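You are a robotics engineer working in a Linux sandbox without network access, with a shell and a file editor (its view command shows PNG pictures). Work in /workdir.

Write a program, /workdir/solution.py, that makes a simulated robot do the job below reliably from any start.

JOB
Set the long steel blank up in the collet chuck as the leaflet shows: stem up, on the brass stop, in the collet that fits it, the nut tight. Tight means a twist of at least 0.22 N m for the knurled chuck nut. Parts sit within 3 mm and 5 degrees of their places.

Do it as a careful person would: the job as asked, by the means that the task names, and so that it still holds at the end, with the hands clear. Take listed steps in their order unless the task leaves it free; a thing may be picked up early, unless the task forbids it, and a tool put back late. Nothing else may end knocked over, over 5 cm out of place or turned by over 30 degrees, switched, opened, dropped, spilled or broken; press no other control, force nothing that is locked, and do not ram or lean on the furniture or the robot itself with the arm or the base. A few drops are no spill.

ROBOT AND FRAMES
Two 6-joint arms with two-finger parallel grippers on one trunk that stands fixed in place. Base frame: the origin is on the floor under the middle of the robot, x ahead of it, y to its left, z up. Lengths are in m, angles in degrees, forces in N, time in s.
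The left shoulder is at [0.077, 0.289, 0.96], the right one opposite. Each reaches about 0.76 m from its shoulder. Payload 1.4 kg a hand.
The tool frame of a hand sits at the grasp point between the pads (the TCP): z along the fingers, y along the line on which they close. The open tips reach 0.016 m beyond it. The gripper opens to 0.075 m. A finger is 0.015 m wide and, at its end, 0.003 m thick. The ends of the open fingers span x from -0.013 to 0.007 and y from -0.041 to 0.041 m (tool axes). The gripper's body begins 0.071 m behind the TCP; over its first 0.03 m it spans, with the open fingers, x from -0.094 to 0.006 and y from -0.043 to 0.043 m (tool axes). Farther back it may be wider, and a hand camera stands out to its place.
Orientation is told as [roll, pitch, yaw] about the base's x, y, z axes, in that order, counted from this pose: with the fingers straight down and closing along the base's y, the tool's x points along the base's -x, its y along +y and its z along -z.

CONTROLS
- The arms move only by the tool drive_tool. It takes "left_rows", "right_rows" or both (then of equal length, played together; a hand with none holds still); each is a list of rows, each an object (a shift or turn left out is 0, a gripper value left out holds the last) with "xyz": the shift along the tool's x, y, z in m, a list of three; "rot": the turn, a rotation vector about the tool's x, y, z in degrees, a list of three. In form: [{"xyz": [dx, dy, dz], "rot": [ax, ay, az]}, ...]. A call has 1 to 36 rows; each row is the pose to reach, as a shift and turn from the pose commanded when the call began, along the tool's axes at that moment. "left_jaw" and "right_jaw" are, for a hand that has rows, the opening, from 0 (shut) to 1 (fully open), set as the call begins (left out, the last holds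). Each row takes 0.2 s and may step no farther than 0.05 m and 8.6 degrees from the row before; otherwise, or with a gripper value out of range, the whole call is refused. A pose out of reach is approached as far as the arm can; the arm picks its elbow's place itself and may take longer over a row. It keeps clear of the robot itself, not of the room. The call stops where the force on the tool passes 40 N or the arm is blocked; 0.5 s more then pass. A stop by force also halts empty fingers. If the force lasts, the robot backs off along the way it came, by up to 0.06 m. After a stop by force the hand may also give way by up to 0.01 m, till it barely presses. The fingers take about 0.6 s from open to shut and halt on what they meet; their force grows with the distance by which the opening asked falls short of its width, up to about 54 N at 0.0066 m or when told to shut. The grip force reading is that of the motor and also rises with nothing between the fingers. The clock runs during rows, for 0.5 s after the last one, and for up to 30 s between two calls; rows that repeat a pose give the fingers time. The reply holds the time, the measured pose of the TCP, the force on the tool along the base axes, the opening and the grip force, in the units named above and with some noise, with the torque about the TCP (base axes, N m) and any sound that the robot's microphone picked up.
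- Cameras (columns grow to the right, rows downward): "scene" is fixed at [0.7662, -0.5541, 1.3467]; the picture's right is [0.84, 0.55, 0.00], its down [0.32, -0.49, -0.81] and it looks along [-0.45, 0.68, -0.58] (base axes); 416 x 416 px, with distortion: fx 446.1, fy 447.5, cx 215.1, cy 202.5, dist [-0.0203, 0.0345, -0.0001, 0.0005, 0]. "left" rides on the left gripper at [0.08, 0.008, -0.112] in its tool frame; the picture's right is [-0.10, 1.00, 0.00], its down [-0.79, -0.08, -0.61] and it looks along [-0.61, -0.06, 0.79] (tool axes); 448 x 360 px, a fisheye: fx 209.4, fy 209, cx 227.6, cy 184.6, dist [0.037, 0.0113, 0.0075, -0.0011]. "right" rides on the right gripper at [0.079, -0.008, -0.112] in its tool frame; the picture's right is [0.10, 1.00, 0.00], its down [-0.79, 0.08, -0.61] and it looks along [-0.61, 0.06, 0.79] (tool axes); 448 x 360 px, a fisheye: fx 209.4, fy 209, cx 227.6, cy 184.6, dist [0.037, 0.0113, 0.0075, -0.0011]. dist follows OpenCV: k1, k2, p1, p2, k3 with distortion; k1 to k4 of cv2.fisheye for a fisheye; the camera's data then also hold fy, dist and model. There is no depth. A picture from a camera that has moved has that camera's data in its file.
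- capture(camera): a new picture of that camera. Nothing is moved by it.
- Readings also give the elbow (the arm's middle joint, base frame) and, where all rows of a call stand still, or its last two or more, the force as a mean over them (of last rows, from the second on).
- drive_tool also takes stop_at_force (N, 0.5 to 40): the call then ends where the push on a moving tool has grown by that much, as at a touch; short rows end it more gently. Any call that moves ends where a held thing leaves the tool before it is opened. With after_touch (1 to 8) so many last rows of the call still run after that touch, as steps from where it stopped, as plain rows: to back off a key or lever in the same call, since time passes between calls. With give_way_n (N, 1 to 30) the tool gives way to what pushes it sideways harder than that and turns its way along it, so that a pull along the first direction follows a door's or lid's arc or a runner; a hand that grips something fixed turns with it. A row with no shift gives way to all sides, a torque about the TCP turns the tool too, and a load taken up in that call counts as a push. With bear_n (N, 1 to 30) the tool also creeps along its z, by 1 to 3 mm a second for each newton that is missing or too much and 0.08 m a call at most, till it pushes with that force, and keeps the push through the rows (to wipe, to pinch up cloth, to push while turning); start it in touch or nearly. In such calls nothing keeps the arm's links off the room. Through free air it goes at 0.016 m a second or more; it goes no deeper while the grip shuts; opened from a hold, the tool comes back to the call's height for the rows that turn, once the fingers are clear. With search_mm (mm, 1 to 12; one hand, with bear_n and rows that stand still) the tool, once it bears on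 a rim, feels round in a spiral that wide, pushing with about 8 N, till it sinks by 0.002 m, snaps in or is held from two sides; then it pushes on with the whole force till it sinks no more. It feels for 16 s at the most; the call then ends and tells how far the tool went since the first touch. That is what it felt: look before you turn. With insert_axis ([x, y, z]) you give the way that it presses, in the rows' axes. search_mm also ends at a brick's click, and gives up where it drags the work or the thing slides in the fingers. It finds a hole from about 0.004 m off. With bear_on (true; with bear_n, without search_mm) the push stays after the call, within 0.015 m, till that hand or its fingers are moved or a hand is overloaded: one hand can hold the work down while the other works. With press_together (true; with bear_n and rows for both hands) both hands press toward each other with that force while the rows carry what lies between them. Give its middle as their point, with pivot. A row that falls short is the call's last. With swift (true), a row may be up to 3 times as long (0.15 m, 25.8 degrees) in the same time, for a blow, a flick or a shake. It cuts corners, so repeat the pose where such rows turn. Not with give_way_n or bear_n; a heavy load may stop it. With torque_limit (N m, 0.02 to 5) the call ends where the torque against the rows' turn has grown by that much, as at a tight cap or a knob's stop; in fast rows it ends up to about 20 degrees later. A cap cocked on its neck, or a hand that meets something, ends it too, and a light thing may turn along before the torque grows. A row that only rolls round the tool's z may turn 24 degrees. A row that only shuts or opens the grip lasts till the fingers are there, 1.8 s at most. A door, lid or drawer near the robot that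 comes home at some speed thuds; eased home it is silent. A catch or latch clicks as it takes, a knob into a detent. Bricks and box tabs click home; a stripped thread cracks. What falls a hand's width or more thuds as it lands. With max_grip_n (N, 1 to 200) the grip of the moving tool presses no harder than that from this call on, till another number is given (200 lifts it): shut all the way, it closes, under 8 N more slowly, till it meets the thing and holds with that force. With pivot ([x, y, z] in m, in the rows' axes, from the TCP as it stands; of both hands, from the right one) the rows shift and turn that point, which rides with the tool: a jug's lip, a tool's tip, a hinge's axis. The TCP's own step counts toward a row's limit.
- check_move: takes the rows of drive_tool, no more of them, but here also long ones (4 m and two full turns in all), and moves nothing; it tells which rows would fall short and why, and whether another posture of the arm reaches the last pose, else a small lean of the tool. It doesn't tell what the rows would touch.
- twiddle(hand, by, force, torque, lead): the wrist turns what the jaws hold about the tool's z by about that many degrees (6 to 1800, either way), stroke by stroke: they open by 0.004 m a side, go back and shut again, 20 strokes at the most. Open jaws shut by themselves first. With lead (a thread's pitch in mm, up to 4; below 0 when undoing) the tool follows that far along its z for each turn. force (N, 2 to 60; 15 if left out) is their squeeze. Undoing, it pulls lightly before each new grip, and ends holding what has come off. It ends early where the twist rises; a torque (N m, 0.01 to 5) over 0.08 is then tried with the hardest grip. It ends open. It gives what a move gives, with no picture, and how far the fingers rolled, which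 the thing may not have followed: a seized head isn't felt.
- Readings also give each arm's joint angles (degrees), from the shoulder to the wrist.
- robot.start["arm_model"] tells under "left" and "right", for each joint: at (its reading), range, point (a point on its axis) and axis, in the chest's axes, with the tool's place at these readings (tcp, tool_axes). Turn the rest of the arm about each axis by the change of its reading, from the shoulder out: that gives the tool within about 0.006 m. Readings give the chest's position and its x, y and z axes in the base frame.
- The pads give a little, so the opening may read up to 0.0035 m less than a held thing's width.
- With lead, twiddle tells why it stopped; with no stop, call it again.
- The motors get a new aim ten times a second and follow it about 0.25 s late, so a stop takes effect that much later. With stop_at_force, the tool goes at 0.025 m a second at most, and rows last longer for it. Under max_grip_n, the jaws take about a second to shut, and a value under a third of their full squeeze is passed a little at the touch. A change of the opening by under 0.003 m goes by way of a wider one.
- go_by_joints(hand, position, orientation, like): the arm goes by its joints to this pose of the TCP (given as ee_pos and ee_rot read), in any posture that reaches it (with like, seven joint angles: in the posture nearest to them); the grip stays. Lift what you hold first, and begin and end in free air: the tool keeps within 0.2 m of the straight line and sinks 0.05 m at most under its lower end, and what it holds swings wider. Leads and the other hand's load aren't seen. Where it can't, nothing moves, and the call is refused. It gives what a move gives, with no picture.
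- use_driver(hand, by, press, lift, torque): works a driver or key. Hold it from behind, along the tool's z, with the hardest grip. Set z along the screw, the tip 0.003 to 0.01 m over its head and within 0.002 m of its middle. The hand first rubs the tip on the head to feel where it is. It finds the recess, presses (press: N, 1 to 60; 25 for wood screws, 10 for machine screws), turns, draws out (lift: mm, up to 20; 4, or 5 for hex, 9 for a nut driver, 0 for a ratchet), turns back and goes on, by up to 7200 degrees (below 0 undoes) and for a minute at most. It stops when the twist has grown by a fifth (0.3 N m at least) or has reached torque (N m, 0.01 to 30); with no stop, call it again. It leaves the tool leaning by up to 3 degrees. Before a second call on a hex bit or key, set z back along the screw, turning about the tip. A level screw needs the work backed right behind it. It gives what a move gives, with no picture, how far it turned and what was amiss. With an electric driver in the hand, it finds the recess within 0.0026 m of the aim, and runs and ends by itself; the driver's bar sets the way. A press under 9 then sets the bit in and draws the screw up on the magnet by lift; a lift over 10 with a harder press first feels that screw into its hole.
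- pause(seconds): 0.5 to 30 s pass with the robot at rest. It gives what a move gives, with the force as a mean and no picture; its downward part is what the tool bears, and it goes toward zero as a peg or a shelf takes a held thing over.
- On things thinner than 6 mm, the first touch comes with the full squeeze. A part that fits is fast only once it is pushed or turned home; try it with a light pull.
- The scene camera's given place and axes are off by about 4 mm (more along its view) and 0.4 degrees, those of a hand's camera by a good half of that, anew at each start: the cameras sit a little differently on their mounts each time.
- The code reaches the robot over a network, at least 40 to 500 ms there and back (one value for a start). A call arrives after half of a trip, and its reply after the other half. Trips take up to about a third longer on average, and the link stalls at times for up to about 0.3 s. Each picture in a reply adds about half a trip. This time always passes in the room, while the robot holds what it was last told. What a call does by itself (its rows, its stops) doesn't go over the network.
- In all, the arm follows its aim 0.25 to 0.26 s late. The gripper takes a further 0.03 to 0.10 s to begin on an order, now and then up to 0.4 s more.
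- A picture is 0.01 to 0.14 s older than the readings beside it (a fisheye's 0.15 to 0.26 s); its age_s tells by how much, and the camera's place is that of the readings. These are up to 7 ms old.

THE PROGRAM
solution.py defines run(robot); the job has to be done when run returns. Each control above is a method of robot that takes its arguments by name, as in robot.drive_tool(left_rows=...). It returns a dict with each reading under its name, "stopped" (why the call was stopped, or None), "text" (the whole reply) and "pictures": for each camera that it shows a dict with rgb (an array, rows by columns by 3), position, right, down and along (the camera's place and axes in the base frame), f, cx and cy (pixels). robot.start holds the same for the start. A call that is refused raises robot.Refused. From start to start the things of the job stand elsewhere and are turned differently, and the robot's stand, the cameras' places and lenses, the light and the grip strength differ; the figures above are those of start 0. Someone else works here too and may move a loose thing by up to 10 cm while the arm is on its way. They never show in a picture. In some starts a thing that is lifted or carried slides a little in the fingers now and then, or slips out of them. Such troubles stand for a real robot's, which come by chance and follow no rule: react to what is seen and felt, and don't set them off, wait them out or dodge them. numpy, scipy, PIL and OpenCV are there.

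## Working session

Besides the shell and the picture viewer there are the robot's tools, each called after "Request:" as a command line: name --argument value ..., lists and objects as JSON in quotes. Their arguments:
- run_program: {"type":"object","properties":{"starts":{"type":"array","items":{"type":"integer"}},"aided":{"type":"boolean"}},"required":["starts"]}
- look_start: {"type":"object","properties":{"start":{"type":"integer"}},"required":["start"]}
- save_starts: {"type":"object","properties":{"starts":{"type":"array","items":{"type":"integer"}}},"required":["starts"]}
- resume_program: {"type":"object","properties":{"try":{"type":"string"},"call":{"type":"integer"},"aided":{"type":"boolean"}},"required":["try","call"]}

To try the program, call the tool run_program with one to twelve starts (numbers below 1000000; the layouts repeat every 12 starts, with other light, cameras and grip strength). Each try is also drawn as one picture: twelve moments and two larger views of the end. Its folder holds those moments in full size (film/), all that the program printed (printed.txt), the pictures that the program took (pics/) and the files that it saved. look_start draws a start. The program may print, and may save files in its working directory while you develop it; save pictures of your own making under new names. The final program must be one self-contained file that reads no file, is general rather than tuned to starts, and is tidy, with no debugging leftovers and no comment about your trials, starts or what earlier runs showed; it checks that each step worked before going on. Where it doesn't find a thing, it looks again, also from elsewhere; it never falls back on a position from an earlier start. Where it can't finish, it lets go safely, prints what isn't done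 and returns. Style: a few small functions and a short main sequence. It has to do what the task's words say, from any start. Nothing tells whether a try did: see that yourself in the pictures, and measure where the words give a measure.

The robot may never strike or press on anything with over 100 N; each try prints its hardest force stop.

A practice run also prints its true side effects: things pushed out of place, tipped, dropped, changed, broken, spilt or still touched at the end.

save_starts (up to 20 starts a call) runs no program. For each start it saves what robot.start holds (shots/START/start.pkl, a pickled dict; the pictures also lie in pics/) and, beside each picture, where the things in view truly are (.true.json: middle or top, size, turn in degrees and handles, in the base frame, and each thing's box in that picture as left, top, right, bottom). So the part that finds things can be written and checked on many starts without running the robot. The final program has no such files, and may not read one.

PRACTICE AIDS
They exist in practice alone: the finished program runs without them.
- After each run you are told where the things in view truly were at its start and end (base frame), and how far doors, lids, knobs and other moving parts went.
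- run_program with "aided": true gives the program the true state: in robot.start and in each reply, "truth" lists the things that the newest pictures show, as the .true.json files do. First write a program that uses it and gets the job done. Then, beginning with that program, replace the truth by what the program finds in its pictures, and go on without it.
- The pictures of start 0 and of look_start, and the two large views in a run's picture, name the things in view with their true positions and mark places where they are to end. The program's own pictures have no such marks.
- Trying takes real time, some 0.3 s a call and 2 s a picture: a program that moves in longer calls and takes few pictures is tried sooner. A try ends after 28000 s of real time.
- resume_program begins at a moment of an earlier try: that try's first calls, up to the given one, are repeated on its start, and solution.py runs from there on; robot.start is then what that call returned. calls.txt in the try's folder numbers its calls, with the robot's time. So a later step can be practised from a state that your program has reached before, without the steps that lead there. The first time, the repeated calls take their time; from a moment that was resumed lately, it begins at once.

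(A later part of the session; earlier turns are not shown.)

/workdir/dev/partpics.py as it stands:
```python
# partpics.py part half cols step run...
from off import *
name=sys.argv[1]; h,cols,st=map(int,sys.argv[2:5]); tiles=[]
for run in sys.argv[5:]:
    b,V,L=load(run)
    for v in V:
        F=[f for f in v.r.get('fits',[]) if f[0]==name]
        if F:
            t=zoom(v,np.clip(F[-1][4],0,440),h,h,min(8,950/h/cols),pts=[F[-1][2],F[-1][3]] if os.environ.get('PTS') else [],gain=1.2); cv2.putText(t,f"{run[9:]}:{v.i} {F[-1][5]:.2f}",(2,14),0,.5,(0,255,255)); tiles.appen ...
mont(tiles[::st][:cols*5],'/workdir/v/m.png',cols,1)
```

View /workdir/v/m.png

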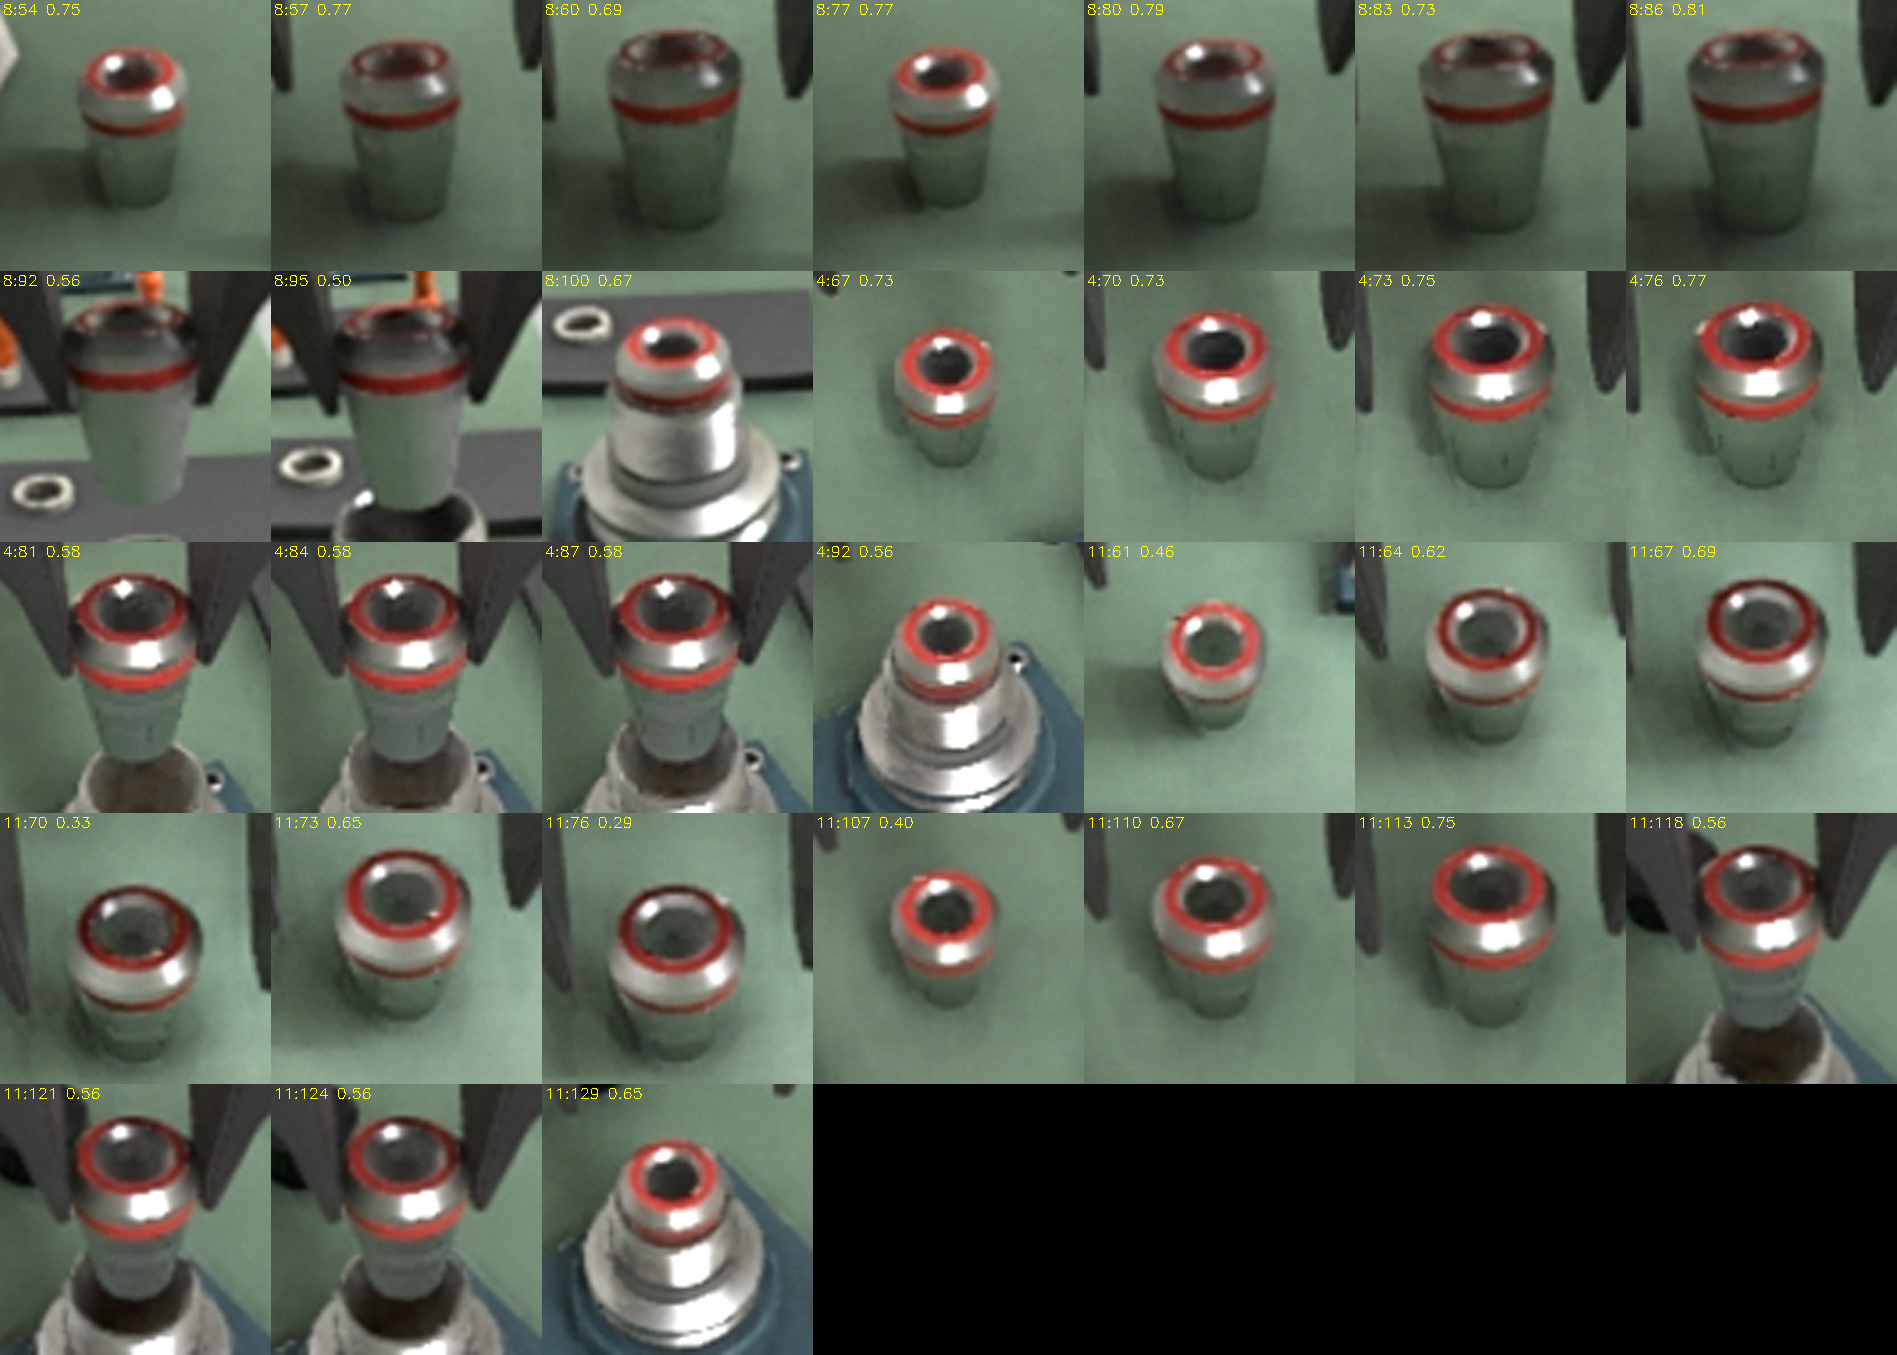

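```bash
cd /workdir/runs; f() { grep -v ' reg ' $1/out.txt | grep -v '^ *[~^]\|^  File\|^Traceback' | sed -E 's/swell \[[^]]*\]//; s/ tilt 0 yaw.*//; s/ \[-?0\. -?0\. 1\.\]//' | cut -c1-170; }; echo ==8; f 016_start8 | awk -F'[][]' '$2>=56' | grep -v spot | head -70
```

```text
==8
[57] fit collet 0.77 mid [632.7 22. 738. ] axis [ 0. -0.] d [-0.2 0.4 -0. 0. 0. ]  collet:[634. 27. 738.]
[60] fit collet 0.69 mid [633.2 21.5 738. ] axis [ 0. -0.] d [ 0.2 -0. -0. 0. 0. ]  collet:[634. 27. 738.]
[60] miss [-0.89 -0. -0.67]
[61] width 24.9
[62] ! drive_tool stopped in row 6 (left hand): the held thing left the tool; the commanded pose is now the measured one ['stopped in row 6 (left hand): the held thing le
[63] LOST the collet slipped out of the fingers
[74] plan collet left 35 [2.35 0.02] [-25.24 74.52 39. 30.45 -7.62 -14.41]
[77] fit collet 0.77 mid [627.2 20.3 738.1] axis [0.1 0. ] d [ 0.9 0.4 0.1 -0. 0.1]  collet:[630. 25. 738.]
[80] fit collet 0.79 mid [628.7 19.2 736.7] axis [-0.5 0.6] d [ 2.3 -0.6 -1.3 -0.6 -0.5]  collet:[630. 25. 738.]
[83] fit collet 0.73 mid [629.2 18.6 736.1] axis [-0.5 0.1] d [ 2.8 -1.3 -1.9 -0.1 -0.5]  collet:[630. 25. 738.]
[83] miss [-1.01 -3.56 -1.28]
[86] fit collet 0.81 mid [629.5 18.3 735.9] axis [-0.5 0.5] d [ 3.1 -1.5 -2.1 -0.5 -0.5]  collet:[630. 25. 738.]
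[86] miss [ 0.17 -0.54 0.49]
[87] width 24.9
[92] fit collet 0.56 mid [395.9 2.1 836.2] axis [ 0.6 -0.4] d [ 0.5 -0. 2. -0. 0.9]  collet:[395. 8. 837.] tilt 1 yaw -106.0
[93] lower None [-0.49 0.11 82.62] [1.5 0.5 0.2]
[95] fit collet 0.5 mid [394.8 2.1 820.7] axis [ 0.3 -0.4] d [ 0.5 -0.1 2.2 0. 1. ]  collet:[394. 9. 822.]
[95] miss [ 0.37 -0.08 -1.73]
[96] insert None [ 1.2 -1.21 57.07] [-2. 1.3 5.6]
[100] fit collet 0.67 mid [395.1 2.1 787.6] axis [-0.2 0.1] d [ 0. 0. -0.4 -0.1 -0.2]  collet:[395. 9. 788.]
[100] truth stop:[395. 9. 755.]
[100] plan blank left 30 [2. 0.] [-33.46 65.39 47.58 35.11 2.58 1.05]
[103] fit blank 0.59 mid [562.7 -23.3 772.5] axis [0.3 0.1] d [-4.1 4.5 0. -0.1 0.3]  blank:[563. -18. 772.]
[106] fit blank 0.6 mid [562.5 -23.6 772.5] axis [0.4 0.1] d [-4.7 4.6 0. 0. 0.1]  blank:[563. -18. 772.]
[109] fit blank 0.62 mid [562.1 -24.2 772.6] axis [0.6 0.2] d [-2.3 3.9 0. -0. 0.2]  blank:[563. -18. 772.]
[109] miss [-1.22 -1.33 0.61]
[112] fit blank 0.46 mid [573.4 -31.7 772.5] axis [0.5 0.1] d [ 5.8 -1.7 0. 0.1 -0. ]  blank:[563. -18. 772.]
[112] miss [11.25 -9.49 2.03]
[115] fit blank 0.45 mid [571.6 -30.1 772.5] axis [0.5 0. ] d [ 3.7 -0.9 0. 0. -0. ]  blank:[563. -18. 772.]
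[115] miss [ 1.17 -0.58 -1.81]
[116] width 10.6
[121] fit blank 0.33 mid [393.6 1.4 867.1] axis [ 0.1 -0.3] d [-0.2 -0.3 -0.1 0.2 -0.1]  blank:[382. 7. 867.] tilt 1 yaw -14.0
[122] lower None [-0.28 -1.84 94.95] [-0.1 -0.2 0.1]
[124] fit blank 0.31 mid [394.8 0. 857.6] axis [-0.2 0.2] d [-0.2 -0.3 -0.2 0.2 -0.1]  blank:[383. 6. 857.] tilt 1 yaw -14.0
[124] miss [ 0.19 1.94 -4.13]
[127] fit blank 0.31 mid [395. 2.1 853.4] axis [-0.3 0.2] d [-0.2 -0.2 -0.2 0.2 -0.1]  blank:[384. 8. 853.] tilt 1 yaw -14.0
[127] miss [ 0.03 -0.17 0.1 ]
[128] ! drive_tool stopped in row 5 (left hand): the force on the tool changed by as much as was asked; the commanded pose now lies on the row's line, as far along as the
[128] insert stopped in row 5 (left hand): the force on the tool changed by as much as was asked; the commanded pose now lies on the row's line, as far along as the tool 
[130] fit blank 0.33 mid [395.7 1.9 848.5] axis [-0.7 0.3] d [-0.3 -0.3 -0.6 0.2 -0.1]  blank:[384. 8. 848.] tilt 1 yaw -14.0
[130] miss [-1.03 0.1 4.98]
[133] fit blank 0.31 mid [394.6 3.2 851.6] axis [-0.3 0. ] d [-0.1 -0.3 0.2 0.2 -0. ]  blank:[383. 9. 850.] tilt 1 yaw -14.0
[133] miss [ 0.43 -1.35 1.86]
[136] fit blank 0.29 mid [395.2 2.5 852.8] axis [-0.4 0.1] d [-0.2 -0.2 -0.2 0.2 -0.1]  blank:[384. 9. 852.] tilt 1 yaw -14.0
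[136] miss [-0.26 -0.64 0.66]
[137] ! drive_tool stopped in row 4 (left hand): the force on the tool changed by as much as was asked; the commanded pose now lies on the row's line, as far along as the
[137] insert stopped in row 4 (left hand): the force on the tool changed by as much as was asked; the commanded pose now lies on the row's line, as far along as the tool 
[139] fit blank 0.29 mid [395.6 2. 848.9] axis [-0.6 0.3] d [-0.2 -0.3 -0.2 0.2 -0.1]  blank:[384. 8. 849.] tilt 1 yaw -14.0
[139] miss [-0.79 -0.02 4.57]
[142] fit blank 0.33 mid [394.9 2.5 851. ] axis [-0.4 0. ] d [-0.3 -0.3 -0.6 0.2 -0.1]  blank:[383. 9. 851.] tilt 1 yaw -14.0
[142] miss [ 0.05 -0.64 2.5 ]
[145] fit blank 0.29 mid [395.3 2. 852.9] axis [-0.3 0.1] d [-0.2 -0.2 -0.2 0.2 -0.1]  blank:[384. 8. 852.] tilt 1 yaw -14.0
[145] miss [-0.34 -0.11 0.59]
[146] ! drive_tool stopped in row 5 (left hand): the force on the tool changed by as much as was asked; the commanded pose now lies on the row's line, as far along as the
[146] insert stopped in row 5 (left hand): the force on the tool changed by as much as was asked; the commanded pose now lies on the row's line, as far along as the tool 
[148] fit blank 0.33 mid [395.6 2.1 849.3] axis [-0.6 0.3] d [-0.1 -0.2 0. 0.2 -0. ]  blank:[384. 8. 849.] tilt 1 yaw -14.0
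[148] miss [-0.89 -0.11 4.2 ]
[151] fit blank 0.33 mid [394.5 2.8 850.9] axis [-0.3 0. ] d [-0.1 -0.2 0.2 0.1 -0. ]  blank:[383. 9. 850.] tilt 2 yaw -14.0
[151] miss [ 0.41 -0.96 2.57]
[154] fit blank 0.33 mid [394.9 2.2 853.4] axis [-0.3 0. ] d [-0. -0.2 0.3 0.1 -0. ]  blank:[383. 9. 852.] tilt 2 yaw -14.0
[154] miss [ 0.04 -0.37 0.11]
[155] ! drive_tool stopped in row 5 (left hand): the force on the tool changed by as much as was asked; the commanded pose now lies on the row's line, as far along as the
[155] insert stopped in row 5 (left hand): the force on the tool changed by as much as was asked; the commanded pose now lies on the row's line, as far along as the tool 
[155] cpu 18.243453562000003
```

```bash
cd /workdir && PTS=1 python dev/partpics.py blank 85 6 1 016_start8
```

```text
(no output)
```

View /workdir/v/m.png

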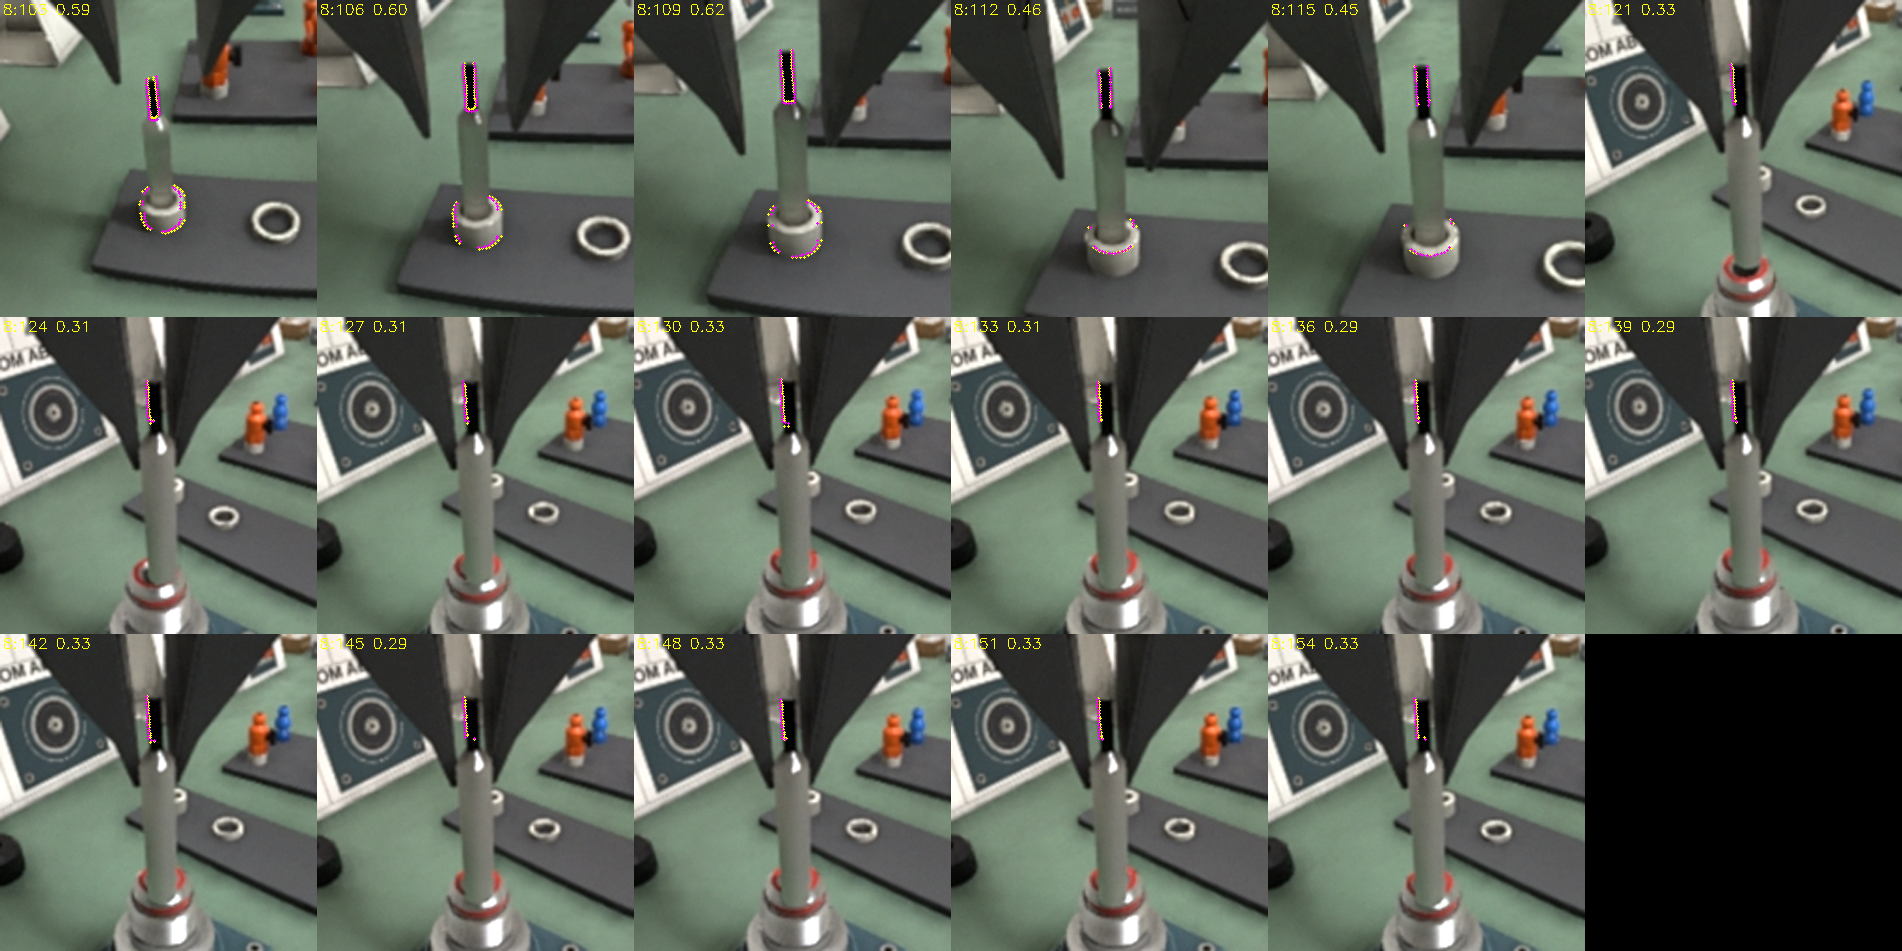

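```bash
cd /workdir && cat > dev/o.sh <<'E'
#!/bin/sh
# o.sh RUN first last
grep -v ' reg ' /workdir/runs/$1/out.txt | grep '^\[' | sed -E 's/swell \[[^]]*\]//; s/ tilt 0 yaw[^ ]* [-0-9.]*//g; s/ \[ ?-?0\. -?0\. 1\.\]//; s/stopped in row ([0-9]+) \([a-z]+ hand\): the (force|held thing|torque)[^[]*/STOP(\1 \2) /; s/\[.stopped in.*//' | awk -F'[][]' -v a=${2:-0} -v b=${3:-9999} '$2>=a && $2<=b' | cut -c1-160
E
chmod +x dev/o.sh; dev/o.sh 016_start4 145 | grep -v spot; PTS=1 python dev/partpics.py nut 60 7 1 016_start4 016_start11
```

```text
[145] lower None [-0.18 0.82 95.89] [-0.1 -0.6 0.4]
[147] fit blank 0.83 mid [496.3 123.8 858.8] axis [-0.1 -0. ] d [ 0. -0. -0.2 0. 0. ]  blank:[483. 128. 860.] tilt 1 yaw -76.0
[147] miss [ 0.11 -0.71 -5.26]
[150] fit blank 0.85 mid [497.2 124.3 853.4] axis [-0.2 -0.2] d [ 0. -0. -0.2 0. 0. ]  blank:[484. 128. 855.] tilt 1 yaw -75.0
[150] miss [-0.84 -1.36 0.1 ]
[153] fit blank 0.85 mid [496.7 123.6 853.4] axis [-0.2 -0.2] d [ 0. -0. -0.1 0. 0. ]  blank:[484. 128. 854.] tilt 1 yaw -75.0
[153] miss [-0.31 -0.74 0.1 ]
[154] insert None [ 1.2 -0.24 50.47] [ 1.6 -0.6 1.2]
[158] fit blank 0.83 mid [496.5 123.1 811.2] axis [ 0. -0.1] d [-0. -0. -1.3 0.1 0. ]  blank:[486. 127. 812.]
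[158] truth stop:[487. 127. 755.] collet:[486. 127. 788.] blank:[486. 127. 812.] nut:[433. 183. 738.] tilt 16 yaw 116.0
[158] plan nut left 25 [1.72 0.05] [-15.27 36.3 116.76 6.34 -9.71 -24.6 ]
[161] fit nut 0.67 mid [448.6 174.8 733. ] axis [-0. 0.] d [ 0.4 -4.4 0. -0. -0. ]  nut:[433. 183. 738.] tilt 16 yaw 116.0
[164] fit nut 0.46 mid [448.8 174.7 733. ] axis [-0.1 0. ] d [ 0.7 -4.5 0. -0. -0.1]  nut:[433. 183. 738.] tilt 16 yaw 116.0
[167] fit nut 0.31 mid [448.8 174.8 733. ] axis [-0.1 0.1] d [ 0.6 -4.4 0. -0.1 -0.1]  nut:[433. 183. 738.] tilt 16 yaw 116.0
[167] miss [-0.09 -0.46 -0.03]
[168] width 41.300000000000004
[172] fit nut 0.27 mid [496.5 121.9 890.3] axis [-0.3 0.4] d [-0. -0. 0.5 -0. -0.3]  nut:[481. 127. 895.] tilt 16 yaw 136.0
[173] ! drive_tool STOP(15 force) 
[173] lower STOP(15 force) [ 2.63 -1.66 106.17] [ 0.6 -0.2 1. ]
[175] fit nut 0.25 mid [499. 122.3 839.5] axis [-0.7 0.2] d [ 0. 0. 0.6 0. -0.2]  nut:[483. 127. 844.] tilt 18 yaw 136.0
[175] miss [-2.82 0.89 -8.49]
[178] fit nut 0.21 mid [501.7 121.1 838.2] axis [-1.7 0.7] d [ 0.2 -0. 0.5 -0. -0.2]  nut:[486. 126. 843.] tilt 24 yaw 136.0
[178] miss [-5.77 2.17 -7.18]
[181] fit nut 0.19 mid [503.8 120.4 837.4] axis [-3.3 1.3] d [ 0.7 0. 1.2 -0. -0.1]  nut:[488. 126. 843.] tilt 31 yaw 140.0
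[181] miss [-8.23 2.97 -6.42]
[184] fit nut 0.17 mid [504.8 120.1 837.3] axis [-4.8 1.9] d [ 0.7 0. 1.3 0. -0.1]  nut:[488. 125. 842.] tilt 33 yaw 140.0
[184] miss [-9.57 3.44 -6.4 ]
[187] fit nut 0.19 mid [505.1 119.9 837.4] axis [-6.3 2.5] d [ 0.7 -0. 1.3 -0. -0. ]  nut:[489. 125. 842.] tilt 35 yaw 140.0
[187] miss [-10.18 3.76 -6.49]
[190] fit nut 0.19 mid [503. 119.9 837.5] axis [-7.6 3.1] d [ 0.6 -0.1 1.2 -0. 0. ]  nut:[487. 125. 842.] tilt 36 yaw 140.0
[190] cpu 18.199563368
```

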